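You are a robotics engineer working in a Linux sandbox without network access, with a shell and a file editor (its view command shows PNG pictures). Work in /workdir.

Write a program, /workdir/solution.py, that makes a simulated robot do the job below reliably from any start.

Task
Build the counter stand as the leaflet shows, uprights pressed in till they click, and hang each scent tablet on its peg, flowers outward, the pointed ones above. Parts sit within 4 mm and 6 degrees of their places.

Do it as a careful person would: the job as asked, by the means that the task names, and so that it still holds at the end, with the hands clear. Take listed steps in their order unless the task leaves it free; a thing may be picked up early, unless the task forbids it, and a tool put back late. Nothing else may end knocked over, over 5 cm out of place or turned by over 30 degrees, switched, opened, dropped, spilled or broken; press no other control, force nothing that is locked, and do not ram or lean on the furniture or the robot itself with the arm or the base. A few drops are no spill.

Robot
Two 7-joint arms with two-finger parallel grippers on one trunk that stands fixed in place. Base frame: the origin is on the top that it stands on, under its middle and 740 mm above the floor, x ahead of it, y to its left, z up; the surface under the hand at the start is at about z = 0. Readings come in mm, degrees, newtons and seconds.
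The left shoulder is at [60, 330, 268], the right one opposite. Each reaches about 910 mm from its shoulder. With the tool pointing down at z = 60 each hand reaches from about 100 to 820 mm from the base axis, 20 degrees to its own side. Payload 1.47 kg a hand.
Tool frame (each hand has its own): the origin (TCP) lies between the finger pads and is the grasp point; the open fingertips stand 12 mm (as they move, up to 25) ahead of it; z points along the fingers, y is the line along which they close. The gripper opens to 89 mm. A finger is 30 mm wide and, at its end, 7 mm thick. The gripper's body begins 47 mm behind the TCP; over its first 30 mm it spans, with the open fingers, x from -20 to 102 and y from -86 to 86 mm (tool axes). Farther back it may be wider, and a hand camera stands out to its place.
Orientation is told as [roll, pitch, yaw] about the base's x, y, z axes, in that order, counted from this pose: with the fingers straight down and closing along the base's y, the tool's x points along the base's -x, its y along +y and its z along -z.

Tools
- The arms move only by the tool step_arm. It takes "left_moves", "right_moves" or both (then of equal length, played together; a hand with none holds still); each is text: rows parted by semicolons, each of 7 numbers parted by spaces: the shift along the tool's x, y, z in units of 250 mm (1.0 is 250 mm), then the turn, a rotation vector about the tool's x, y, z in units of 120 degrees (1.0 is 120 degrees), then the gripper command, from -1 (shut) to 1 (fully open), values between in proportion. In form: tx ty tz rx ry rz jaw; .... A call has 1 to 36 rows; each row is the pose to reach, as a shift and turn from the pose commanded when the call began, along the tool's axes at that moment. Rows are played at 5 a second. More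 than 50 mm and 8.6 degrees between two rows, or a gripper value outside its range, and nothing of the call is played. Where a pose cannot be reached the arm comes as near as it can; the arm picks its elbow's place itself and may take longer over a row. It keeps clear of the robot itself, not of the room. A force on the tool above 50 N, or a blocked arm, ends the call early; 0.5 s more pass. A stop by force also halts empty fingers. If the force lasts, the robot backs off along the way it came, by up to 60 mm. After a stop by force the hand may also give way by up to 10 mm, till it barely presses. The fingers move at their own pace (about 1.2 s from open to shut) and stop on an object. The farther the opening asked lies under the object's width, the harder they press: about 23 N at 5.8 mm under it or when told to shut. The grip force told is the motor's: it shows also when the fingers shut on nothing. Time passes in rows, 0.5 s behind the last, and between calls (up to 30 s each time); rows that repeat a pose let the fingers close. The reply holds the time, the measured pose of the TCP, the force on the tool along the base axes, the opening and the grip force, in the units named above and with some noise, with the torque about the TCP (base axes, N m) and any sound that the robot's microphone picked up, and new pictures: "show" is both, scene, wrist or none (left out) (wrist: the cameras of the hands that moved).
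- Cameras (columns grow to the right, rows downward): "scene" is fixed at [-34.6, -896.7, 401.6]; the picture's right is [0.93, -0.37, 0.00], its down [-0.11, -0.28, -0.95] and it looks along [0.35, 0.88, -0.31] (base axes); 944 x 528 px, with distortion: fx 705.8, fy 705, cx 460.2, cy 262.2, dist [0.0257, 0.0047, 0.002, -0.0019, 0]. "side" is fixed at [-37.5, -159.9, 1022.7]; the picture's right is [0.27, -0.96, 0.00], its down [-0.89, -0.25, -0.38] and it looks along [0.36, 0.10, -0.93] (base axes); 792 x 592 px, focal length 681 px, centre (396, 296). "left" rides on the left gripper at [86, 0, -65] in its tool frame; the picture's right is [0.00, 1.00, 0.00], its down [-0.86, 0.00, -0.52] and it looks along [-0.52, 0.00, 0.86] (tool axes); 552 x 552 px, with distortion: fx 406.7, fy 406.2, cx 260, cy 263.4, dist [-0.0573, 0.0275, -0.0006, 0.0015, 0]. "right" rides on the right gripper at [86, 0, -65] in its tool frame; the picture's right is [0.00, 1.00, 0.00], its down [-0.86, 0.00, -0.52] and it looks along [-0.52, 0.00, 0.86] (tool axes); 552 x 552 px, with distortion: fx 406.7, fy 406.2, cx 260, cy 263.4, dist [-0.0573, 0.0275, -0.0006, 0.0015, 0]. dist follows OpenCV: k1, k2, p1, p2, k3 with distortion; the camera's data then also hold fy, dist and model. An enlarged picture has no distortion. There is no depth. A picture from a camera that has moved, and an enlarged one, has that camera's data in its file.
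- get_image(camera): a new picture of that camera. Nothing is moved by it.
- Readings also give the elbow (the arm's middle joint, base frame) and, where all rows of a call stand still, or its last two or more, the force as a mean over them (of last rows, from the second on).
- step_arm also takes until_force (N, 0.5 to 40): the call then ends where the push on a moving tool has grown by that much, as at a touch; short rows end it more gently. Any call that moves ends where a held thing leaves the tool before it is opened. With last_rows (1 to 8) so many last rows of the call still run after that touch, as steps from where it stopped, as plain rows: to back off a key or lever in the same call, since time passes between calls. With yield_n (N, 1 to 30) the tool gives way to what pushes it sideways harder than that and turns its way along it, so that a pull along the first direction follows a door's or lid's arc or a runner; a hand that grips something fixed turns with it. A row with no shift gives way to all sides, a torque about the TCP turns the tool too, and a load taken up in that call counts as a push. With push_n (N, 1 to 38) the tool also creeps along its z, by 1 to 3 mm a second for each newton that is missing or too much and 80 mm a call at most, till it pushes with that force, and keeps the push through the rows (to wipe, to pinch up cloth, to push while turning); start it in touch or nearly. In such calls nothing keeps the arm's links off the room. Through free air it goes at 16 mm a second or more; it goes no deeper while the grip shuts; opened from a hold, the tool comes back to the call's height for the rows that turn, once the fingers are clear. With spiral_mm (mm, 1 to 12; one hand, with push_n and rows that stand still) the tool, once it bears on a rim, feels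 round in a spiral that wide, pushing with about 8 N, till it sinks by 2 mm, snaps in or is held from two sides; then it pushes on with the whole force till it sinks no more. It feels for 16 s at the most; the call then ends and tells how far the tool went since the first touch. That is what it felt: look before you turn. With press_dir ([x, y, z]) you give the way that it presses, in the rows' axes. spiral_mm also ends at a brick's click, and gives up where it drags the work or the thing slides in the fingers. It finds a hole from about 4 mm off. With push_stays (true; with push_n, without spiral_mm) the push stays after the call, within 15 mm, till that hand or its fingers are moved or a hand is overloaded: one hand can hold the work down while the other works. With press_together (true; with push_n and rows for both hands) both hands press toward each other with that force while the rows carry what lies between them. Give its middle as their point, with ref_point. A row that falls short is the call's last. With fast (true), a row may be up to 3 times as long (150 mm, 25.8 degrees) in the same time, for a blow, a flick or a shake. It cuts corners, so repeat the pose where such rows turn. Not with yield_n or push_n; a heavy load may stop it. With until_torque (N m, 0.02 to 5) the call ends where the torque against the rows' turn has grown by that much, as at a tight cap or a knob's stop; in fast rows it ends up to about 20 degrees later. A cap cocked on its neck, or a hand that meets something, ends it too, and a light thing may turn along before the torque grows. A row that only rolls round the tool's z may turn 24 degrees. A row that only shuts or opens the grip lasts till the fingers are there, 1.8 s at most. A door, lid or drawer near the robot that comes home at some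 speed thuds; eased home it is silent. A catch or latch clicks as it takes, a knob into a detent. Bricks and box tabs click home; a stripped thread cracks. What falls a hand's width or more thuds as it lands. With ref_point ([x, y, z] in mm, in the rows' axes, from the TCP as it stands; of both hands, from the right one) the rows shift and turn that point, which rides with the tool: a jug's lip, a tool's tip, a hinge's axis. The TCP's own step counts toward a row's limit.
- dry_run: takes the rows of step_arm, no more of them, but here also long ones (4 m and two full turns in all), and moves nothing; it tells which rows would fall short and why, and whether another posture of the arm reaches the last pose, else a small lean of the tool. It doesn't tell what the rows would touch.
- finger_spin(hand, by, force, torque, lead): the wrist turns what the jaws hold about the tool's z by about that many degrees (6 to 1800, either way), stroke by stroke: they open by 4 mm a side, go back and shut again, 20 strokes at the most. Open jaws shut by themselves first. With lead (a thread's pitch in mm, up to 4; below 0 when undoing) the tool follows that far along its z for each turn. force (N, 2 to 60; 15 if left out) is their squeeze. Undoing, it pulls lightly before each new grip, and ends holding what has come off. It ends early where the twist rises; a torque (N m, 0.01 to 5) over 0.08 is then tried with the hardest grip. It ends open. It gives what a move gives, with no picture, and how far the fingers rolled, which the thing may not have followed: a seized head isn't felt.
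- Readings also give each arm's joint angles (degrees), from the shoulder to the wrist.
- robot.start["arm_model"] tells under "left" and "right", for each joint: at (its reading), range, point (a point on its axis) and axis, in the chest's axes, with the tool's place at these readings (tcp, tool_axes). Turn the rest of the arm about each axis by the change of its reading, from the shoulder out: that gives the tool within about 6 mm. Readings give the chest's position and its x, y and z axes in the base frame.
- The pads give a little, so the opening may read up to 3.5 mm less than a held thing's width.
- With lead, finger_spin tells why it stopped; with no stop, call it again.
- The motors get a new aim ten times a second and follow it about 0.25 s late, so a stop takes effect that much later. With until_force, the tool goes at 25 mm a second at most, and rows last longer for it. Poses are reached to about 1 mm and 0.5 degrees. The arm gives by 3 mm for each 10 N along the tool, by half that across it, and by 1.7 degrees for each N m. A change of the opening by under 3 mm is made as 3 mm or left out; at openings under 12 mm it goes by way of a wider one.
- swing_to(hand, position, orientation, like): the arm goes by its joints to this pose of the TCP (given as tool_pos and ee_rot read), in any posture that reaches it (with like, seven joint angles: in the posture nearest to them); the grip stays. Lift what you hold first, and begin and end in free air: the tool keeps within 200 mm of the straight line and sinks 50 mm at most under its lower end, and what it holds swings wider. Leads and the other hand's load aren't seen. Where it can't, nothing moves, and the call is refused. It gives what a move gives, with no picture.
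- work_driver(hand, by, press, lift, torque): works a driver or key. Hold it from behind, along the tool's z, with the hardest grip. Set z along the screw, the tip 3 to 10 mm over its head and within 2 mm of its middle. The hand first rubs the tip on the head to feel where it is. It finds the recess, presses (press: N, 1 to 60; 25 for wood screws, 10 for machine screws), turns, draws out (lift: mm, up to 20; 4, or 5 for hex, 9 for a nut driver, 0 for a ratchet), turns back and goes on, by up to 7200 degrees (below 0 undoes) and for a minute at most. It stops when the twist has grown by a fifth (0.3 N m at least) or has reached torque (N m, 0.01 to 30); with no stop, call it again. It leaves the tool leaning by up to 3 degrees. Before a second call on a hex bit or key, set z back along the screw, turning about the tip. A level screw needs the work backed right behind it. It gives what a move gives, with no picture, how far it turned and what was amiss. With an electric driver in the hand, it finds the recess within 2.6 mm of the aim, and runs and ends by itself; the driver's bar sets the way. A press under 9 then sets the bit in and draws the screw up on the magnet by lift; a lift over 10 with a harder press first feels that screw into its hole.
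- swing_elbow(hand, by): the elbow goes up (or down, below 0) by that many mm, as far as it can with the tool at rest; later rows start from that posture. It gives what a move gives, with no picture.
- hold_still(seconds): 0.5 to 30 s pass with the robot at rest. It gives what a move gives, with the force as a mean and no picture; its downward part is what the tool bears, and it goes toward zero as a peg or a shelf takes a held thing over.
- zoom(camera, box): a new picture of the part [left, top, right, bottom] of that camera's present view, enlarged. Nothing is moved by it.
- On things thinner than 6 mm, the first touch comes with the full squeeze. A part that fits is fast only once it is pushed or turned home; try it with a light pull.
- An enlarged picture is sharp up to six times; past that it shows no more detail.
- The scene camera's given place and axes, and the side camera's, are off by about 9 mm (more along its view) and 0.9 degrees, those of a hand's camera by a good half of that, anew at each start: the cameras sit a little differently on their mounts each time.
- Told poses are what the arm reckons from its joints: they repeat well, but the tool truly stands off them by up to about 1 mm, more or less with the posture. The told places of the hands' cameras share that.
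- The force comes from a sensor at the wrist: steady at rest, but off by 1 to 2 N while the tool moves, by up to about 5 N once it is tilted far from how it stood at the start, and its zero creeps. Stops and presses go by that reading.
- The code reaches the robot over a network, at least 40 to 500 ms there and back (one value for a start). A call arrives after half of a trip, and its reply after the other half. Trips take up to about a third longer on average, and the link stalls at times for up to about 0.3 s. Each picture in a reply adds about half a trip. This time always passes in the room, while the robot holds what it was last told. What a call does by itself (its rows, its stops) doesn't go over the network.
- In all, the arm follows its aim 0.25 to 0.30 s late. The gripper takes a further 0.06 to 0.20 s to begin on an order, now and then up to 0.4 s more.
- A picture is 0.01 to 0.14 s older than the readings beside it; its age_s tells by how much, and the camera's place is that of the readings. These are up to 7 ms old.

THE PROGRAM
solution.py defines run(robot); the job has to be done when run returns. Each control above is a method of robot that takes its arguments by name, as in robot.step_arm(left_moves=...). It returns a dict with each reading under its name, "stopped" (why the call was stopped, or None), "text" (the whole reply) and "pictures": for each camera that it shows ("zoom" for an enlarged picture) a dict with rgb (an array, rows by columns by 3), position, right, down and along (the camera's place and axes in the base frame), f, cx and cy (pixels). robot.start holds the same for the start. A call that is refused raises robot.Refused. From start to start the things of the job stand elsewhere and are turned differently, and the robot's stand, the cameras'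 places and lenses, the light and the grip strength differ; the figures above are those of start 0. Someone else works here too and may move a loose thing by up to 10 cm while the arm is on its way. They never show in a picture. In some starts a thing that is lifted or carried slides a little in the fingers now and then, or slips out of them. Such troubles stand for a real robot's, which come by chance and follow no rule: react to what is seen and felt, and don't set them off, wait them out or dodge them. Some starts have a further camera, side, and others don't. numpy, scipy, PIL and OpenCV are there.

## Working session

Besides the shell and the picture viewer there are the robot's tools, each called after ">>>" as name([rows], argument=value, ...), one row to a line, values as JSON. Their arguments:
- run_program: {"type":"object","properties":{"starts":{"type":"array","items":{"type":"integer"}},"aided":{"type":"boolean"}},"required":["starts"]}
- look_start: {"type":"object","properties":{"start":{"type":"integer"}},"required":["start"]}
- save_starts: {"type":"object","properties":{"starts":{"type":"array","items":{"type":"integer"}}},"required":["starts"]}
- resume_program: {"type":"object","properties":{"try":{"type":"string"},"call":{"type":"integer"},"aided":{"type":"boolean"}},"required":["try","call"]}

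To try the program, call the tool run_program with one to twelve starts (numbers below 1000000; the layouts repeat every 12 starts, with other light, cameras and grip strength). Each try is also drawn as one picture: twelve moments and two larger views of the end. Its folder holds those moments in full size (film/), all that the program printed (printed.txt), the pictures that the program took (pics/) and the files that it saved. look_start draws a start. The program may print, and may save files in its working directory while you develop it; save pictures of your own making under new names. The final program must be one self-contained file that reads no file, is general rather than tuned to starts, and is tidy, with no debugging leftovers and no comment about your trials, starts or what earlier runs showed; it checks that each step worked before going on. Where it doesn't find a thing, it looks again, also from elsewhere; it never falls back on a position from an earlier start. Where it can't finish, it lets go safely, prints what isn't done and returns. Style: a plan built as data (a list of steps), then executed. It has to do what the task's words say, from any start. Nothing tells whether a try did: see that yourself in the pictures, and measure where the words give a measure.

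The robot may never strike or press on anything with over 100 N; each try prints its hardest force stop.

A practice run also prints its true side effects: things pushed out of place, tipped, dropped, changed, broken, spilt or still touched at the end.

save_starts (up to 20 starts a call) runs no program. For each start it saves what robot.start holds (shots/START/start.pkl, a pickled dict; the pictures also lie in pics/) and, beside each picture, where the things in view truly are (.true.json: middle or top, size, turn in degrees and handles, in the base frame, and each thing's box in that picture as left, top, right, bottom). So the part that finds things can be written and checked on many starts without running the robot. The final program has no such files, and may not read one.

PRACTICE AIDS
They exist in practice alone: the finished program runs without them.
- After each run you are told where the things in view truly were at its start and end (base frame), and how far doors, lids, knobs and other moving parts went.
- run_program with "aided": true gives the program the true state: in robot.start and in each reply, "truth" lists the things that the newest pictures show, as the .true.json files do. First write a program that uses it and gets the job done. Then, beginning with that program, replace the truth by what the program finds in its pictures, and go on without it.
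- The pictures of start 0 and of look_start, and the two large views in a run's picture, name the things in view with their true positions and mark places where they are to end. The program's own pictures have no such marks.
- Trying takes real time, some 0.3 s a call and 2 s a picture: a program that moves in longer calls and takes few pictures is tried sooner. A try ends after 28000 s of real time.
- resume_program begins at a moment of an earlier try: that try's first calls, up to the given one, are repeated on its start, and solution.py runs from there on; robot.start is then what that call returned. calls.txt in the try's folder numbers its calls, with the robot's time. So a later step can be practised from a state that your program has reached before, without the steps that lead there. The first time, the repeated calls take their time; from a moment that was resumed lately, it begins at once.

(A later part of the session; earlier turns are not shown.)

```bash
cd /workdir; ls; ls src dev runs; wc -l src/* dev/*; cat src/01_geometry.py
```

```text
dev
pics
runs
shots
solution.py
src
start0
tmp
dev:
cal0.py
cam0.py
kin0.py
lib.py
meas0.py
meas1.py
meas2.py
mini.py
mont.py
t1.py

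runs:
002_start0
003_start0
004_start0
005_start0

src:
01_geometry.py
02_shapes.py
03_vision.py
  180 src/01_geometry.py
  168 src/02_shapes.py
  320 src/03_vision.py
   61 dev/cal0.py
   29 dev/cam0.py
   36 dev/kin0.py
   25 dev/lib.py
   25 dev/meas0.py
   10 dev/meas1.py
   10 dev/meas2.py
   29 dev/mini.py
   13 dev/mont.py
   17 dev/t1.py
  923 total
"""Builds the counter stand and hangs the scent tablets on it.

Every part has a small edge model that is fitted to the hand cameras' pictures:
where it stands, how it sits in the fingers, and where it has come to rest. Arm
moves are simulated against these models before they are played. The job itself
is the list PLAN at the end of the file. Lengths are in mm, angles in degrees,
and poses are 4 x 4 matrices in the robot's base frame.
"""
import itertools
from dataclasses import dataclass, field

import cv2
import numpy as np
from scipy.optimize import least_squares
from scipy.spatial.transform import Rotation

X, Y, Z = np.eye(3)
HANDS = ("left", "right")


# ---------------------------------------------------------------- geometry

def move_by(x=0.0, y=0.0, z=0.0):
    pose = np.eye(4)
    pose[:3, 3] = x, y, z
    return pose


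def turn(rotvec, about=(0, 0, 0)):
    """A turn by a rotation vector in degrees, about a point."""
    pose = np.eye(4)
    pose[:3, :3] = cv2.Rodrigues(np.radians(np.asarray(rotvec, float)))[0]
    pose[:3, 3] = about - pose[:3, :3] @ about
    return pose


def placed(x, y, z, yaw):
    return move_by(x, y, z) @ turn(yaw * Z)


def shifted(pose, shift):
    """The pose moved along the base axes."""
    return move_by(*shift) @ pose


def frame(origin, x_axis, z_axis):
    z_axis = unit(z_axis)
    y_axis = unit(np.cross(z_axis, x_axis))
    pose = move_by(*origin)
    pose[:3, :3] = np.column_stack([np.cross(y_axis, z_axis), y_axis, z_axis])
    return pose


def inv(pose):
    out = np.eye(4)
    out[:3, :3] = pose[:3, :3].T
    out[:3, 3] = -pose[:3, :3].T @ pose[:3, 3]
    return out


def carry(pose, points):
    return np.asarray(points, float) @ pose[:3, :3].T + pose[:3, 3]


def unit(v):
    v = np.asarray(v, float)
    return v / np.maximum(np.linalg.norm(v, axis=-1, keepdims=True), 1e-9)


def norm(v):
    return float(np.linalg.norm(v))


def rotvec_of(pose):
    return Rotation.from_matrix(pose[:3, :3]).as_rotvec(degrees=True)


def yaw_of(pose):
    return float(np.degrees(np.arctan2(pose[1, 0], pose[0, 0])))


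def angle_between(a, b):
    return float(np.degrees(np.arccos(np.clip(unit(a) @ unit(b), -1, 1))))


def ramp(value, low, high):
    """0 at low, 1 at high, linear between them."""
    return np.clip((value - low) / (high - low), 0, 1)


FINGERS_DOWN = np.diag([-1.0, 1.0, -1.0])


def tool_pose(position, angles):
    pose = move_by(*position)
    pose[:3, :3] = Rotation.from_euler("xyz", angles, degrees=True).as_matrix() @ FINGERS_DOWN
    return pose


def tool_angles(pose):
    return Rotation.from_matrix(pose[:3, :3] @ FINGERS_DOWN).as_euler("xyz", degrees=True)


class Solids:
    """A set of rounded boxes: for each its pose, its core's half sizes and the rounding."""

    def __init__(self, poses=(), halves=(), radii=()):
        self.poses = np.reshape(poses, (-1, 4, 4)).astype(float)
        self.halves = np.reshape(halves, (-1, 3)).astype(float)
        self.radii = np.reshape(radii, -1).astype(float)

    @staticmethod
    def box(low, high, radius=0.0):
        low, high = np.minimum(low, high), np.maximum(low, high)
        return Solids(move_by(*(low + high) / 2), np.maximum((high - low) / 2 - radius, 0), radius)

    @staticmethod
    def rod(a, b, radius):
        a, b = np.asarray(a, float), np.asarray(b, float)
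        side = X if abs(unit(b - a)[0]) < 0.9 else Y
        return Solids(frame((a + b) / 2, side, b - a), (0, 0, norm(b - a) / 2), radius)

    @staticmethod
    def join(sets):
        sets = [Solids(), *sets]
        return Solids(*(np.concatenate([getattr(s, k) for s in sets])
                        for k in ("poses", "halves", "radii")))

    def at(self, pose):
        return Solids(pose @ self.poses, self.halves, self.radii)

    def grown(self, by):
        return Solids(self.poses, self.halves, self.radii + by)

    def local(self, points):
        """The points in each box's own axes: boxes x points x 3."""
        return (points[None] - self.poses[:, None, :3, 3]) @ self.poses[:, :3, :3]

    def gap(self, balls):
        """The least distance from any of the balls (x, y, z, radius) to any of the boxes."""
        if not len(self.radii) or not len(balls):
            return np.inf
        low, high = balls[:, :3].min(0), balls[:, :3].max(0)
        extent = (np.abs(self.poses[:, :3, :3]) @ self.halves[..., None])[..., 0]
        apart = np.abs(self.poses[:, :3, 3] - (low + high) / 2) - extent - (high - low) / 2
        near = np.linalg.norm(np.maximum(apart, 0), axis=1) - self.radii < balls[:, 3].max() + 40
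        if not near.any():
            return 40.0
        some = Solids(self.poses[near], self.halves[near], self.radii[near])
        out = np.maximum(np.abs(some.local(balls[:, :3])) - some.halves[:, None], 0)
        distance = np.sqrt(np.einsum("bpk,bpk->bp", out, out))
        return min(float((distance - some.radii[:, None] - balls[:, 3]).min()), 40.0)

    def hides(self, points, eye, rounding=1.0, margin=0.0):
        """Which points lie behind a box as seen from the eye."""
        if not len(self.radii) or not len(points):
            return np.zeros(len(points), bool)
        half = np.maximum(self.halves + rounding * self.radii[:, None] + margin, 0)[:, None]
        start = self.local(points)
        way = self.local(eye[None]) - start
        way = np.where(np.abs(way) < 1e-9, 1e-9, way)
        a, b = (-half - start) / way, (half - start) / way
        enter, leave = np.minimum(a, b).max(-1), np.maximum(a, b).min(-1)
        return ((enter < leave) & (leave > 0) & (enter < 1)).any(0)

    def balls(self, largest=20.0):
        """Balls that fill the boxes."""
        out = []
        for pose, half, radius in zip(self.poses, self.halves, self.radii):
            size = half + radius
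            r = max(min(size.min(), largest), radius)
            axes = [np.linspace(r - s, s - r, int(np.ceil(2 * (s - r) / max(1.3 * r, 7))) + 1)
                    if s > r + 0.3 else [0.0] for s in size]
            centres = carry(pose, list(itertools.product(*axes)))
            out.append(np.column_stack([centres, np.full(len(centres), r)]))
        return np.vstack(out)


def carry_balls(pose, balls):
    return np.column_stack([carry(pose, balls[:, :3]), balls[:, 3]])
```

```bash
cd /workdir; cat src/02_shapes.py; cat src/03_vision.py
```

```text
# ---------------------------------------------------------------- what the parts look like

BASE_TOP = 24.0
SOCKET_X = 138.0                          # the uprights stand this far from the middle
ROW_Y = {"lower": -12.0, "upper": 42.0}   # the rails' lines on the base
RAIL_Z = {"lower": 102.0, "upper": 186.0}  # the uprights' shoulders, which carry the rails
RAIL_WIDTH, RAIL_HEIGHT = 18.0, 22.0
PEG_XS = (-90.0, -30.0, 30.0, 90.0)
PEG_Z, PEG_TIP = 10.0, 35.0               # above the rail's foot, ahead of its middle
FOOT_TENON, TOP_TENON = 16.0, 20.0
TABLET_WIDTH, TABLET_HEIGHT, EYELET_Z = 42.0, 62.0, 49.0
HANG_AHEAD, HANG_DROP = 18.0, 3.0         # a hanging tablet's eyelet: ahead of the rail, under the peg
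SIGN_HEIGHT, SLOT_DEPTH = 50.0, 12.0
SAMPLE_STEP = 1.5


def circle(radius, x=0.0, y=0.0, start=0.0, end=360.0, count=24):
    a = np.radians(np.linspace(start, end, count, endpoint=end - start < 360))
    return np.column_stack([x + radius * np.cos(a), y + radius * np.sin(a)])


def oblong(length, width, corner=0.0):
    signs = ((1, 1), (-1, 1), (-1, -1), (1, -1))
    return np.vstack([circle(corner, sx * (length / 2 - corner), sy * (width / 2 - corner),
                             90 * k, 90 * k + 90, 4 if corner else 1)
                      for k, (sx, sy) in enumerate(signs)])


class Shape:
    """Points on a part's edges, each with its tangent and the normals of the two faces there."""
    SHARP, SMOOTH, MARK = range(3)

    def __init__(self, solids, colour, centre):
        self.solids, self.colour, self.centre = Solids.join(solids), colour, np.array(centre, float)
        self.vectors = np.zeros((0, 4, 3))
        self.kinds = np.zeros(0, int)
        self.tinted = np.zeros(0, bool)

    def line(self, pose, a, b, first, second, kind, tinted=True):
        a, b = np.asarray(a, float), np.asarray(b, float)
        count = max(1, round(norm(b - a) / SAMPLE_STEP))
        rows = np.empty((count, 4, 3))
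        rows[:, 0] = carry(pose, a + np.outer((np.arange(count) + 0.5) / count, b - a))
        rows[:, 1:] = unit([b - a, first, second]) @ pose[:3, :3].T
        self.vectors = np.concatenate([self.vectors, rows])
        self.kinds = np.append(self.kinds, np.full(count, kind))
        self.tinted = np.append(self.tinted, np.full(count, tinted))

    def prism(self, outline, low, high, pose=np.eye(4)):
        after = np.roll(outline, -1, 0)
        sides = unit(np.cross(np.c_[after - outline, np.zeros(len(outline))], Z))
        for a, b, side, before in zip(outline, after, sides, np.roll(sides, 1, 0)):
            self.line(pose, (*a, low), (*b, low), -Z, side, self.SHARP)
            self.line(pose, (*a, high), (*b, high), Z, side, self.SHARP)
            kind = self.SHARP if angle_between(side, before) > 32 else self.SMOOTH
            self.line(pose, (*a, low), (*a, high), before, side, kind)
        return self

    def opening(self, outline, z, pose=np.eye(4)):
        """The rim of a hole or mark in a face that looks along the pose's z."""
        for a, b in zip(outline, np.roll(outline, -1, 0)):
            self.line(pose, (*a, z), (*b, z), Z, np.cross(Z, (*(b - a), 0)), self.MARK)
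        return self

    def lathe(self, profile, pose=np.eye(4), tinted=True, facets=24):
        """A turned part; the profile lists radius and height from the foot up."""
        def out(k, normal):
            a = 2 * np.pi * k / facets
            return np.array([normal[0] * np.cos(a), normal[0] * np.sin(a), normal[1]])
        profile = np.array(profile, float)
        normals = [unit((b[1] - a[1], a[0] - b[0])) for a, b in zip(profile, profile[1:])]
        for k, (i, normal) in itertools.product(range(facets), enumerate(normals)):
            if normal[0] > 0.1:
                self.line(pose, out(k, profile[i]), out(k, profile[i + 1]),
                          out(k - 0.5, normal), out(k + 0.5, normal), self.SMOOTH, tinted)
            below = normals[i - 1]
            if i and below[0] * normal[1] - below[1] * normal[0] > 0:
                kind = self.SHARP if below @ normal < 0.5 else self.SMOOTH
                self.line(pose, out(k, profile[i]), out(k + 1, profile[i]),
                          out(k + 0.5, below), out(k + 0.5, normal), kind, tinted)
        return self


FACING_FRONT = turn(90 * X)   # an outline's y becomes z, and its face looks along -y


def slab_shape(length, width, height, corner, colour):
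    solid = Solids.box((-length / 2, -width / 2, 0), (length / 2, width / 2, height))
    return Shape([solid], colour, (0, 0, height / 2)).prism(oblong(length, width, corner), 0, height)


def base_shape():
    shape = slab_shape(310, 120, BASE_TOP, 5, "white")
    for x, y in itertools.product((-SOCKET_X, SOCKET_X), ROW_Y.values()):
        shape.opening(circle(5.6, x, y), BASE_TOP)
    return shape


def upright_shape(length):
    neck = length - TOP_TENON
    solids = [Solids.rod((0, 0, 5), (0, 0, 20), 5), Solids.rod((0, 0, 22), (0, 0, neck - 6), 8),
              Solids.rod((0, 0, neck - 4), (0, 0, length - 4), 4)]
    return Shape(solids, "brown", (0, 0, length / 2)).lathe(
        [(0, 0), (3.5, 0), (5, 2), (5, FOOT_TENON), (8, FOOT_TENON), (8, neck), (4, neck),
         (4, length - 4), (2, length), (0, length)])


def rail_shape(slotted):
    shape = slab_shape(300, RAIL_WIDTH, RAIL_HEIGHT, 2, "brown" if slotted else None)
    for x in (-SOCKET_X, SOCKET_X):
        shape.opening(circle(4.5, x), RAIL_HEIGHT).opening(circle(4.5, x), 0, turn(180 * X))
    for x in PEG_XS:
        shape.lathe([(2.25, 9), (2.25, 30), (3.2, 32), (1.2, PEG_TIP), (0, PEG_TIP)],
                    move_by(x, 0, PEG_Z) @ FACING_FRONT, tinted=False, facets=16)
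        peg = Solids.rod((x, -9, PEG_Z), (x, 3 - PEG_TIP, PEG_Z), 3)
        shape.solids = Solids.join([shape.solids, peg])
    return shape.opening(oblong(122, 7.5), RAIL_HEIGHT) if slotted else shape


def tablet_shape(pointed, colour):
    top = ([(21, 39), (3, 62), (-3, 62), (-21, 39)] if pointed
           else circle(21, 0, 41, 0, 180, 13))
    shoulder = 10 if pointed else 16
    solids = [Solids.box((-21, -5, 0), (21, 5, 41 if pointed else 47)),
              Solids.box((-shoulder, -5, 39), (shoulder, 5, 53 if pointed else 55)),
              Solids.box((-5, -5, 50), (5, 5, 61))]
    shape = Shape(solids, colour, (0, 0, TABLET_HEIGHT / 2))
    shape.prism(np.vstack([[(-21, 0), (21, 0)], top]), -5, 5, FACING_FRONT)
    shape.opening(circle(7.5, 0, EYELET_Z), 5.2, FACING_FRONT)
    shape.opening(circle(5.5, 0, EYELET_Z), 5.2, FACING_FRONT)
    return shape.opening(circle(5.5, 0, EYELET_Z), 5, turn(180 * Z) @ FACING_FRONT)


def sign_shape():
    return slab_shape(120, 6, SIGN_HEIGHT, 0, "forest")


# ---------------------------------------------------------------- the hand

CAMERA_MOUNT = frame((86, 0, -65), Y, (-0.5175, 0, 0.8557))
FULL_OPENING = 88.7


def fingertip(width):
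    """How far the fingertips stand ahead of the TCP at this opening."""
    return np.sqrt(55 ** 2 - (width / 2 - 9) ** 2) - 29.7


def finger_solids(width):
    tip, solids = fingertip(width), []
    for side in (-1, 1):
        y = side * width / 2
        knuckle, elbow = (0, y + side * 10, tip - 43), (0, y + side * 43, tip - 69 - width / 9)
        solids += [Solids.box((-15.5, y, tip - 14), (15.5, y + side * 7, tip)),
                   Solids.box((-15.5, y, tip - 42), (15.5, y + side * 13.5, tip - 11)),
                   Solids.rod(knuckle + 7 * X, knuckle - 7 * X, 7.5),
                   Solids.rod(knuckle, elbow, 8), Solids.rod(elbow, (0, side * 48, -72 - width / 6), 8)]
        solids += [Solids.rod(knuckle + x * X, (x, side * 20, -60), 7) for x in (-7, 7)]
    return Solids.join(solids)


HAND_BODY = Solids.join([
    Solids.box((-23, -53, -75), (29, 53, -47), 9), Solids.box((-30, -53, -115), (33, 53, -62), 16),
    Solids.box((-36, -50, -155), (36, 50, -100), 24), Solids.rod((0, 0, -150), (0, 0, -255), 39),
    Solids.box((-59, -22, -120), (-33, 22, -81), 7),
    Solids.rod((40, 0, -120), (85, 0, -93), 7), Solids.box((74, -15, -100), (112, 15, -64), 10)])


# ---------------------------------------------------------------- pictures

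ORIENTATIONS = 8


class Lens:
    """What has been learnt about one hand's camera: its mounting error and its colours."""

    def __init__(self):
        self.error = np.zeros(6)
        self.table = None


class View:
    """One picture with its camera, and the fingers that show in it."""

    def __init__(self, picture, lens, tool, width):
        self.lens, self.tool = lens, tool
        self.rgb = np.ascontiguousarray(picture["rgb"], np.float32)
        self.focal = np.array([picture["f"], picture.get("fy", picture["f"])], float)
        self.middle = np.array([picture["cx"], picture["cy"]], float)
        self.dist = np.array(picture.get("dist", np.zeros(5)), float)
        self.told = frame(picture["position"], picture["right"], picture["along"])
        self.fingers = finger_solids(width).at(tool)
        self.size = np.array(self.rgb.shape[1::-1])
        self.smooth = cv2.GaussianBlur(self.rgb, (0, 0), 0.8)
        self.cache = {}

    def camera(self, error=None):
        error = self.lens.error if error is None else error
        return self.told @ move_by(*error[:3]) @ turn(error[3:])

    @property
    def eye(self):
        return self.camera()[:3, 3]

    def project(self, points, error=None):
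        q = carry(inv(self.camera(error)), points)
        depth = np.maximum(q[..., 2], 1.0)
        x, y = np.clip(q[..., 0] / depth, -1.5, 1.5), np.clip(q[..., 1] / depth, -1.5, 1.5)
        k1, k2, p1, p2, k3 = self.dist
        r2 = x * x + y * y
        gain = 1 + r2 * (k1 + r2 * (k2 + r2 * k3))
        bent = np.stack([x * gain + 2 * p1 * x * y + p2 * (r2 + 2 * x * x),
                         y * gain + p1 * (r2 + 2 * y * y) + 2 * p2 * x * y], -1)
        return bent * self.focal + self.middle

    def on_level(self, pixels, z):
        """Where the rays through these pixels meet the level z."""
        matrix = np.array([[self.focal[0], 0, self.middle[0]], [0, self.focal[1], self.middle[1]], Z])
        flat = cv2.undistortPoints(np.reshape(pixels, (-1, 1, 2)).astype(float), matrix, self.dist)
        rays = np.c_[flat[:, 0], np.ones(len(flat))] @ self.camera()[:3, :3].T
        return self.eye + rays * ((z - self.eye[2]) / np.minimum(rays[:, 2], -1e-3))[:, None]

    def inside(self, pixels, border=3):
        return ((pixels >= border) & (pixels <= self.size - 1 - border)).all(-1)

    def sample(self, image, pixels):
        pixels = pixels.astype(np.float32)
        return cv2.remap(image, pixels[..., 0], pixels[..., 1], cv2.INTER_LINEAR,
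                         borderMode=cv2.BORDER_REPLICATE)

    def cached(self, key, make):
        if key not in self.cache:
            self.cache[key] = make()
        return self.cache[key]

    def gradient(self):
        """The colour gradient's direction, its strength relative to brightness, and its noise."""
        def make():
            gx = cv2.Sobel(self.smooth, cv2.CV_32F, 1, 0) / 8
            gy = cv2.Sobel(self.smooth, cv2.CV_32F, 0, 1) / 8
            xx, yy, xy = (gx * gx).sum(-1), (gy * gy).sum(-1), (gx * gy).sum(-1)
            angle = np.arctan2(2 * xy, xx - yy) / 2
            strength = np.sqrt((xx + yy + np.hypot(xx - yy, 2 * xy)) / 2)
            strength /= self.smooth.mean(-1) + 60
            return angle, strength, max(float(np.percentile(strength, 35)), 0.003)
        return self.cached("gradient", make)

    def edge_distances(self):
        """For faint and for clear edges of each orientation, the distance to the nearest one."""
        def make():
            angle, strength, noise = self.gradient()
            grid = np.dstack(np.meshgrid(*map(np.arange, self.size)))
            across = np.dstack([np.cos(angle), np.sin(angle)])
            ridge = ((strength >= self.sample(strength, grid + across))
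                     & (strength >= self.sample(strength, grid - across)))
            maps = np.empty((2, ORIENTATIONS, *strength.shape), np.uint8)
            for k in range(ORIENTATIONS):
                aligned = ridge & (np.abs(np.cos(angle - k * np.pi / ORIENTATIONS)) > 0.94)
                for level, floor in enumerate((3 * noise, 3 * noise + 0.025)):
                    blank = (~(aligned & (strength > floor))).astype(np.uint8)
                    maps[level, k] = np.minimum(4 * cv2.distanceTransform(blank, cv2.DIST_L2, 3), 255)
            return maps
        return self.cached("distances", make)

    def likeness(self, colour):
        """How much each pixel looks like this colour, from 0 to 1."""
        return self.cached(colour, lambda: colour_likeness(self.smooth, self.lens.table, colour))


def colour_likeness(rgb, table, colour):
    return np.ones(rgb.shape[:2], np.float32)


# ---------------------------------------------------------------- fitting a shape to pictures

@dataclass
class Edges:
    """The points of a shape's edges that one view shows."""
    view: View
    local: np.ndarray
    pixels: np.ndarray
    normals: np.ndarray
    outline: np.ndarray
    tinted: np.ndarray
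    scale: float
    share: float


def visible_edges(shape, pose, view, others, most=320):
    eye = view.eye
    points, tangents, first, second = shape.vectors.transpose(1, 0, 2)
    toward = unit(carry(inv(pose), eye) - points)
    a, b = np.einsum("ij,ij->i", first, toward), np.einsum("ij,ij->i", second, toward)
    rim = (a > 0) != (b > 0)
    keep = np.select([shape.kinds == Shape.SHARP, shape.kinds == Shape.SMOOTH],
                     [(a > 0) | (b > 0), rim], a > 0.3)
    index = np.flatnonzero(keep)
    index = index[~shape.solids.hides(points[index], carry(inv(pose), eye), 0.7, -0.7)]
    whole = max(len(index), 1)
    index = index[view.inside(view.project(carry(pose, points[index])), 5)]
    world = carry(pose, points[index])
    index = index[~(others.hides(world, eye, margin=0.4) | view.fingers.hides(world, eye, margin=0.8))]
    share = len(index) / whole
    pixels = view.project(carry(pose, points[index]))
    along = view.project(carry(pose, points[index] + 0.2 * tangents[index])) - pixels
    normals = unit(along[:, ::-1] * (1, -1))
    outward = np.where((shape.kinds[index] == Shape.MARK)[:, None], second[index], first[index] + second[index])
    out = view.project(carry(pose, points[index] + 0.2 * outward)) - pixels
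    normals *= np.where(np.einsum("ij,ij->i", out, normals) < 0, -1, 1)[:, None]
    scale = view.focal[0] / norm(carry(pose, shape.centre) - eye)
    some = np.flatnonzero(np.linalg.norm(along, axis=1) > 0.04 * scale)
    cells = np.c_[pixels[some] // 2.5, np.round(normals[some] * 1.5)]
    some = some[np.sort(np.unique(cells, axis=0, return_index=True)[1])]
    if len(some) > most:
        some = some[np.linspace(0, len(some) - 1, most).astype(int)]
    index = index[some]
    outline = rim[index] | (shape.kinds[index] == Shape.MARK)
    tinted = shape.tinted[index] & (shape.kinds[index] != Shape.MARK) & rim[index]
    return Edges(view, points[index], pixels[some], normals[some], outline, tinted, scale, share)


def find_edges(edges, reach):
    """For each point, how far out along its normal the picture's edge lies, and how clear it is."""
    view, step = edges.view, 0.5
    offsets = np.arange(-reach - 1.5, reach + 1.6, step)
    lines = edges.pixels[:, None] + offsets[:, None] * edges.normals[:, None]
    along = edges.normals[:, None, ::-1] * (1, -1)
    profile = sum(view.sample(view.smooth, lines + k * along) for k in (-1, 0, 1)) / 3
    slope = np.linalg.norm(profile[:, 2:] - profile[:, :-2], axis=-1) / (2 * step)
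    slope = (slope[:, :-2] + 2 * slope[:, 1:-1] + slope[:, 2:]) / 4
    before, here, after = slope[:, :-2], slope[:, 1:-1], slope[:, 2:]
    offsets = offsets[3:-3]
    strength = here / (profile[:, 3:-3].mean(-1) + 60)
    clear = ramp(strength, 1.5 * view.gradient()[2], 4 * view.gradient()[2] + 0.008)
    merit = ((here >= before) & (here > after)) * np.sqrt(here) * np.exp(-(offsets / reach) ** 2)
    rows, best = np.arange(len(here)), merit.argmax(1)
    a, b, c = before[rows, best], here[rows, best], after[rows, best]
    offset = offsets[best] + step * np.clip((a - c) / np.minimum(2 * (a - 2 * b + c), -1e-6), -0.5, 0.5)
    return offset, clear[rows, best] * (merit[rows, best] > 0)


@dataclass
class Fit:
    """A fitted pose; score is the share of the outline that the pictures confirm."""
    pose: np.ndarray
    score: float = 0.0
    tint: float = 0.0
    share: float = 0.0
    spread: np.ndarray = field(default_factory=lambda: np.full(6, np.inf))
    matches: list = field(default_factory=list)


class Fitter:
    """Moves a shape from a guessed pose till its edges lie on those in the pictures.

    spread tells how far the guess may be off: three shifts and three turns, along
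    and about the axes of pivot (by default the base axes, at the shape's centre).
    """

    def __init__(self, shape, guess, views, spread, others=Solids(), pivot=None):
        self.shape, self.guess, self.views, self.others = shape, guess, views, others
        self.spread = np.array(spread, float)
        self.pivot = move_by(*carry(guess, shape.centre)) if pivot is None else pivot

    def pose(self, x):
        return self.pivot @ move_by(*x[:3]) @ turn(x[3:]) @ inv(self.pivot) @ self.guess

    def linearised(self, x, most):
        """Each view's edges at x, with the pixels' derivatives by the six parameters."""
        poses = [self.pose(x + 0.05 * step) for step in np.eye(6)]
        for view in self.views:
            edges = visible_edges(self.shape, self.pose(x), view, self.others, most)
            if len(edges.pixels) >= 8:
                moved = np.stack([view.project(carry(p, edges.local)) for p in poses], -1)
                yield edges, (moved - edges.pixels[..., None]) / 0.05

    def search(self, x):
        """A random search that narrows, round by round, about its best guesses."""
        random = np.random.default_rng(0)
        best, width = x[None], self.spread
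        for round_ in range(6):
            seen = list(self.linearised(best[0], 140))
            if not seen:
                break
            count = 2500 if round_ == 0 else 700
            tries = best[random.integers(len(best), size=count)] + random.normal(size=(count, 6)) * width
            tries = np.vstack([best, np.clip(tries, -3 * self.spread, 3 * self.spread)])
            merit = sum(self.merit(edges, slopes, tries - best[0], width) for edges, slopes in seen)
            merit = merit / sum(len(edges.pixels) for edges, _ in seen)
            merit -= 0.004 * ((tries / np.maximum(self.spread, 1e-6)) ** 2).sum(1)
            best, width = tries[np.argsort(-merit)[:24 if round_ < 3 else 6]], width * 0.45
        return best[0]

    def merit(self, edges, slopes, steps, width):
        view = edges.view
        wander = np.median(np.linalg.norm(slopes * width, axis=(1, 2)))
        blur = float(np.clip(0.25 * wander, 1.0, 12.0))
        pixels = edges.pixels + (steps @ slopes.reshape(-1, 6).T).reshape(len(steps), -1, 2)

        def flat(p):
            p = np.clip(p + 0.5, 0, view.size - 1).astype(np.int32)
            return p[..., 1] * view.size[0] + p[..., 0]
        angle = np.arctan2(edges.normals[:, 1], edges.normals[:, 0])
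        bins = np.round(angle * ORIENTATIONS / np.pi).astype(int) % ORIENTATIONS
        index = flat(pixels) + bins * view.size.prod()
        falloff = np.exp(-0.5 * (np.arange(256) / 4 / blur) ** 2).astype(np.float32)
        faint, clear = view.edge_distances().reshape(2, -1)
        merit = (0.4 * falloff[faint[index]] + 0.6 * falloff[clear[index]]) @ np.where(edges.outline, 1, 0.6)
        if self.shape.colour:
            likeness = view.likeness(self.shape.colour).ravel()
            step = edges.normals[edges.tinted] * max(1.5 * edges.scale, blur, 2.0)
            rim = pixels[:, edges.tinted]
            merit += 0.6 * (likeness[flat(rim - step)] - 0.6 * likeness[flat(rim + step)]).sum(1)
        return merit

    def refine(self, x):
        prior = np.diag(1 / np.maximum(self.spread, 1e-3) ** 2)
        result = Fit(self.pose(x))
        for reach in (4.0, 3.0, 2.0, 2.0):
            matches, rows, offsets, weights = [], [], [], []
            for edges, slopes in self.linearised(x, 320):
                offset, clear = find_edges(edges, reach)
                matches.append((edges, offset, clear))
                rows.append(np.einsum("pk,pkj->pj", edges.normals, slopes))
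                offsets.append(offset)
                weights.append(clear * np.where(edges.outline, 1, 0.5))
            if not matches:
                return result
            rows, offsets, weights = np.vstack(rows), np.concatenate(offsets), np.concatenate(weights)
            step = np.zeros(6)
            for _ in range(5):
                robust = weights / (1 + ((offsets - rows @ step) / (0.3 * reach)) ** 2) ** 2
                information = rows.T @ (rows * robust[:, None]) / EDGE_NOISE ** 2 + prior
                step = np.linalg.solve(information, rows.T @ (robust * offsets) / EDGE_NOISE ** 2 - prior @ x)
            x = x + step
        outline = np.concatenate([edges.outline for edges, _, _ in matches])
        close = ramp(np.abs(offsets - rows @ step), 1.8, 0.8)
        score = float((weights * close)[outline].sum() / max(outline.sum(), 12))
        return Fit(self.pose(x), score, self.tint([edges for edges, _, _ in matches]),
                   max(edges.share for edges, _, _ in matches),
                   np.sqrt(np.diag(np.linalg.inv(information))), matches)

    def tint(self, seen):
        """How well the colour just inside the outline agrees with the shape's."""
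        if not self.shape.colour:
            return 1.0
        values = [edges.view.sample(edges.view.likeness(self.shape.colour),
                                    (edges.pixels - edges.normals * max(2 * edges.scale, 2))[None])[0]
                  [edges.tinted] for edges in seen]
        values = np.concatenate(values)
        return float(values.mean()) if len(values) else 0.0

    def run(self):
        return self.refine(self.search(np.zeros(6)))


EDGE_NOISE = 1.0


def fit(shape, guess, views, spread, others=Solids(), pivot=None):
    return Fitter(shape, guess, views, spread, others, pivot).run()


def calibrate(lens, shape, pose, views, others):
    """Finds a camera's mounting error, and the shape's pose, from views of it from several sides."""
    for round_ in range(3):
        spread = (6, 6, 6, 0.5, 0.5, 1) if round_ == 0 else (1, 1, 1, 0.2, 0.2, 0.2)
        fits = [fit(shape, pose, [view], spread, others) for view in views]
        matches = [m for f in fits if f.score > 0.45 for m in f.matches]
        if len(matches) < 3:
            return None

        def residuals(x):
            moved = move_by(*x[6:9]) @ turn(x[9] * Z, pose[:3, 3]) @ pose
            out = [x[:3] / 5, x[3:6] / 0.5, [moved[2, 3] / 0.3]]
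            for edges, offset, clear in matches:
                pixels = edges.view.project(carry(moved, edges.local), x[:6])
                error = np.einsum("ij,ij->i", pixels - edges.pixels, edges.normals) - offset
                out.append(error * clear * edges.outline / 0.7)
            return np.concatenate(out)
        x = np.r_[lens.error, np.zeros(4)]
        for loss in ("linear", "cauchy"):
            x = least_squares(residuals, x, loss=loss).x
        lens.error = x[:6]
        pose = move_by(*x[6:9]) @ turn(x[9] * Z, pose[:3, 3]) @ pose
    return pose
```

```bash
cd /workdir; cat dev/lib.py dev/t1.py dev/mini.py dev/kin0.py dev/mont.py
```

```text
"""dev: loads the sources as one module"""
import glob,pickle,json,sys,time,os
exec(compile(''.join(open(f).read() for f in sorted(glob.glob('/workdir/src/*.py'))),'/workdir/tmp/all.py','exec'))
open('/workdir/tmp/all.py','w').write(''.join(open(f).read() for f in sorted(glob.glob('/workdir/src/*.py'))))
sys.path.insert(0,'/workdir/dev')
from mont import montage
np.set_printoptions(suppress=True,precision=2,linewidth=200)
def view_of(pic,lens,width=88.7):
    told=frame(pic['position'],pic['right'],pic['along'])
    return View(pic,lens,told@inv(CAMERA_MOUNT),width)
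def load_view(path,lens,width=88.7):
    pic=json.load(open(path+'.json')); pic['rgb']=cv2.imread(path+'.png')[...,::-1]
    return view_of(pic,lens,width)
def overlay(view,fits,scale=2,crop=False):
    im=cv2.resize(view.rgb.astype(np.uint8)[...,::-1],None,fx=scale,fy=scale,interpolation=cv2.INTER_CUBIC); P=[]
    for f in fits:
        for e,off,clear in f.matches:
            if e.view is not view: continue
            for p,o,c in zip(e.pixels,off,clear):
                q=((p+.5)*scale-.5); P.append(q)
                cv2.circle(im,tuple((q*8).astype(int)),8,(0,255,0) if abs(o)<.8 and c>.5 else (0,255,255) if abs(o)<1.6 and c>.5 else (0,0,255),-1,cv2.LINE_AA,3)
    if crop and P:
        lo=np.maximum(np.min(P,0)-25,0).astype(int); hi=(np.max(P,0)+25).astype(int); im=im[lo[1]:hi[1],lo[0]:hi[0]]
    return im
def desc(p): return '%s yaw %.2f tilt %.2f'%(p[:3,3],yaw_of(p),angle_between(p[:3,2],Z))
from lib import *
L=pickle.load(open('runs/003_start0/log.pkl','rb'))
lens={'r':Lens(),'l':Lens()}
t=time.time(); B=base_shape(); RA=rail_shape(False); RB=rail_shape(True); print(time.time()-t)
for h in 'rl':
    V=[view_of(l['pic'],lens[h]) for l in L if l['tag']=='base_'+h]
    t=time.time(); p=calibrate(lens[h],B,placed(350,-70,0,-85),V,Solids()); print(h,lens[h].error,desc(p),time.time()-t)
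    for v in V:
        f=fit(B,p,[v],(2,2,2,0,0,1)); print('  ',desc(f.pose),round(f.score,2),f.spread)
pickle.dump({h:lens[h].error for h in lens},open('tmp/lens0.pkl','wb'))
ims=[overlay(V[0],[fit(B,p,[V[0]],(2,2,0,0,0,1))],2,True)]
for i,S,g in((21,RB,placed(527,98,0,-78)@move_by(0,13,0)),(24,RA,placed(145,-10,0,-81)@move_by(0,13,0))):
    V=[view_of(L[k]['pic'],lens['l']) for k in(i,i+1,i+2)]
    t=time.time(); f=fit(S,shifted(g,(8,-7,0)),V[:1],(8,8,0,0,0,3)); print(desc(f.pose),desc(g),f.score,time.time()-t)
    f=fit(S,f.pose,V,(2,2,2,0,0,1)); print(desc(f.pose),f.score)
    ims+=[overlay(v,[f],2,True) for v in V]
montage(ims,2,'tmp/a.png',0.9)
import numpy as np, cv2, pickle
from scipy.spatial.transform import Rotation as Rot, Slerp
np.set_printoptions(suppress=True,precision=1,linewidth=200)
R0=np.diag([-1.,1,-1])
def rpy(r,p,y): return Rot.from_euler('xyz',[r,p,y],degrees=True).as_matrix()@R0
class Mini:
    def __init__(s,robot):
        s.r=robot; s.last=robot.start; s.jaw={'left':1,'right':1}; s.cmd={h:s.pose(h) for h in s.jaw}
    def pose(s,h):
        return np.array(s.last[h+'_tool_pos'],float), rpy(*s.last[h+'_ee_rot'])
    def go(s,h,p,R=None,w=None,step=40,astep=8,show='none',hold=1,**kw):
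        p0,Ra=s.cmd[h]
        if R is None: R=Ra
        if p is None: p=p0
        p=np.array(p,float)
        if w is not None: s.jaw[h]=w/44.35-1
        d=Ra.T@(p-p0); rv=Rot.from_matrix(Ra.T@R).as_rotvec(degrees=True)
        n=int(max(1,np.ceil(np.linalg.norm(d)/step),np.ceil(np.linalg.norm(rv)/astep)))
        n=min(n,36-hold)
        rows=[list(d*k/n/250)+list(rv*k/n/120)+[s.jaw[h]] for k in list(range(1,n+1))+[n]*hold]
        s.last=s.r.step_arm(**{h+'_moves':';'.join(' '.join('%.5f'%v for v in r) for r in rows)},show=show,**kw)
        L=s.last; pm,Rm=s.pose(h)
        print(h[0],L['time_s'],'pos',pm,'err',pm-p,Rot.from_matrix(Rm@R.T).as_rotvec(degrees=True),'F',L[h+'_contact_force'],'w',L[h+'_grip_width'],'q',np.round(L[h+'_joint angles']).astype(int),L['stopped'],L.get('heard',''),{k:v for k,v in kw.items()} or '')
        s.cmd[h]=(p,R) if not(L['stopped'] or 'push_n' in kw) else (pm,R)
        return s.last
    def swing(s,h,p,o,like):
        t=s.last['time_s']
        s.last=s.r.swing_to(hand=h,position=[float(v) for v in p],orientation=[float(v) for v in o],like=like); L=s.last
        print('swing',h,round(L['time_s']-t,1),s.pose(h)[0]-p,L[h+'_ee_rot'],L[h+'_joint angles']); s.cmd[h]=(np.array(p,float),rpy(*o))
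import numpy as np, pickle, re, ast
from scipy.spatial.transform import Rotation as Rot
np.set_printoptions(suppress=True,precision=1,linewidth=200)
R0=np.diag([-1.,1,-1])
def rpy(r,p,y): return Rot.from_euler('xyz',[r,p,y],degrees=True).as_matrix()@R0
def rot(a,t):
    K=np.array([[0,-a[2],a[1]],[a[2],0,-a[0]],[-a[1],a[0],0]]); return np.eye(3)+np.sin(t)*K+(1-np.cos(t))*K@K
class Kin:
    def __init__(s,start,h):
        m=start['arm_model'][h]; c=np.array(start['chest position'])
        s.q0=np.array(m['at']); s.pt=np.array(m['point'])+c; s.ax=np.array(m['axis']); s.ax/=np.linalg.norm(s.ax,axis=1)[:,None]
        s.tcp=np.array(m['tcp'])+c; s.Rt=np.array(m['tool_axes']).T; s.rng=np.array(m['range'])
    def fk(s,q):
        R=np.eye(3); t=np.zeros(3); P=[];A=[]
        for i in range(7):
            P.append(R@s.pt[i]+t); A.append(R@s.ax[i]); Q=rot(s.ax[i],np.radians(q[i]-s.q0[i])); t=t+R@(s.pt[i]-Q@s.pt[i]); R=R@Q
        return R@s.tcp+t,R@s.Rt,np.array(P),np.array(A)
    def ik(s,q,p,R,W=np.ones(7)):
        q=np.array(q,float)
        for it in range(30):
            pc,Rc,P,A=s.fk(q); e=np.r_[(p-pc)/1000,Rot.from_matrix(R@Rc.T).as_rotvec()]
            if np.abs(e).max()<1e-4: break
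            J=np.vstack([np.cross(A,pc-P).T/1000,A.T])*W
            q=q+np.degrees(W*(J.T@np.linalg.solve(J@J.T+1e-6*np.eye(6),e)))
        return q
if __name__=='__main__':
    st=pickle.load(open('shots/0/start.pkl','rb'))
    K={h:Kin(st,h) for h in('left','right')}
    for h in K: print(h,'zero pose points\n',K[h].fk(np.zeros(7))[2],'\n',K[h].fk(np.zeros(7))[3],K[h].fk(np.zeros(7))[:2])
    last={h:(np.array(st[h+'_tool_pos']),rpy(*st[h+'_ee_rot']),np.array(st[h+'_joint angles'])) for h in K}
    for line in open('runs/003_start0/printed.txt'):
        v=[ast.literal_eval(x) for x in re.findall(r'\[[^\]]*\]',line)]; h=line.split()[0]
        p,R,q=np.array(v[0]),rpy(*v[1]),np.array(v[3]); p0,Ra,q0=last[h]; rv=Rot.from_matrix(Ra.T@R).as_rotvec()
        qq=q0
        for t in np.linspace(0,1,21)[1:]: qq=K[h].ik(qq,p0+(p-p0)*t,Ra@Rot.from_rotvec(rv*t).as_matrix())
        print(h,q,'pred-act',qq-q,'fkerr',K[h].fk(q)[0]-p); last[h]=(p,R,q)
import cv2,numpy as np,sys
def montage(ims,cols,out,scale=1.0):
    ims=[cv2.resize(i,None,fx=scale,fy=scale,interpolation=cv2.INTER_AREA) if scale!=1 else i for i in ims]
    H=max(i.shape[0] for i in ims);W=max(i.shape[1] for i in ims)
    ims=[cv2.copyMakeBorder(i,0,H-i.shape[0],0,W-i.shape[1],cv2.BORDER_CONSTANT) for i in ims]
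    while len(ims)%cols: ims.append(np.zeros_like(ims[0]))
    cv2.imwrite(out,np.vstack([np.hstack(ims[k:k+cols]) for k in range(0,len(ims),cols)]))
if __name__=='__main__':
    out,cols,scale=sys.argv[1],int(sys.argv[2]),float(sys.argv[3])
    ims=[]
    for f in sys.argv[4:]:
        im=cv2.imread(f); cv2.putText(im,f.split('/')[-1][:-4],(5,22),0,0.7,(0,255,255),2); ims.append(im)
    montage(ims,cols,out,scale)
```

```bash
cd /workdir; python3 dev/t1.py
```

```text
0.04455685615539551
r [ 3.41 -3.08  3.31  0.37 -0.1  -0.17] [353.68 -73.7    0.4 ] yaw -87.35 tilt 0.00 2.0841007232666016
   [353.5  -73.66   0.7 ] yaw -87.35 tilt 0.00 0.97 [0.15 0.13 0.29 0.   0.   0.06]
   [353.55 -73.83   0.49] yaw -87.35 tilt 0.00 1.0 [0.07 0.1  0.23 0.   0.   0.04]
   [353.72 -73.68   0.23] yaw -87.34 tilt 0.00 1.0 [0.07 0.1  0.23 0.   0.   0.04]
   [353.8  -73.3   -0.07] yaw -87.30 tilt 0.00 0.93 [0.13 0.19 0.32 0.   0.   0.06]
   [353.54 -73.77   0.46] yaw -87.35 tilt 0.00 0.88 [0.11 0.13 0.28 0.   0.   0.06]
   [353.72 -73.64   0.72] yaw -87.36 tilt 0.00 1.0 [0.07 0.1  0.22 0.   0.   0.04]
l [-0.31 -5.13  2.8  -0.   -0.07  1.4 ] [354.25 -72.11  -0.6 ] yaw -88.22 tilt 0.00 2.1249256134033203
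   [354.08 -72.28  -0.6 ] yaw -88.25 tilt 0.00 0.96 [0.15 0.13 0.29 0.   0.   0.06]
   [354.16 -72.    -0.41] yaw -88.24 tilt 0.00 1.0 [0.07 0.11 0.23 0.   0.   0.04]
   [354.23 -72.04  -0.33] yaw -88.25 tilt 0.00 1.0 [0.07 0.1  0.24 0.   0.   0.04]
   [353.99 -72.    -0.  ] yaw -88.12 tilt 0.00 0.65 [0.17 0.18 0.35 0.   0.   0.07]
   [353.81 -72.09  -0.05] yaw -88.22 tilt 0.00 0.85 [0.12 0.13 0.29 0.   0.   0.06]
   [354.35 -72.11  -0.87] yaw -88.21 tilt 0.00 1.0 [0.07 0.1  0.21 0.   0.   0.04]
[539.55 101.73  -0.  ] yaw -79.33 tilt 0.00 [539.72 100.7    0.  ] yaw -78.00 tilt 0.00 0.8414361249603031 0.12596631050109863
[539.94 102.02  -0.45] yaw -79.34 tilt 0.00 0.7244093856114255
[157.87  -8.08  -0.  ] yaw -81.41 tilt 0.00 [157.84  -7.97   0.  ] yaw -81.00 tilt 0.00 0.9001311232139251 0.10963582992553711
[157.94  -8.02  -0.74] yaw -81.45 tilt 0.00 0.8627373419361799
```

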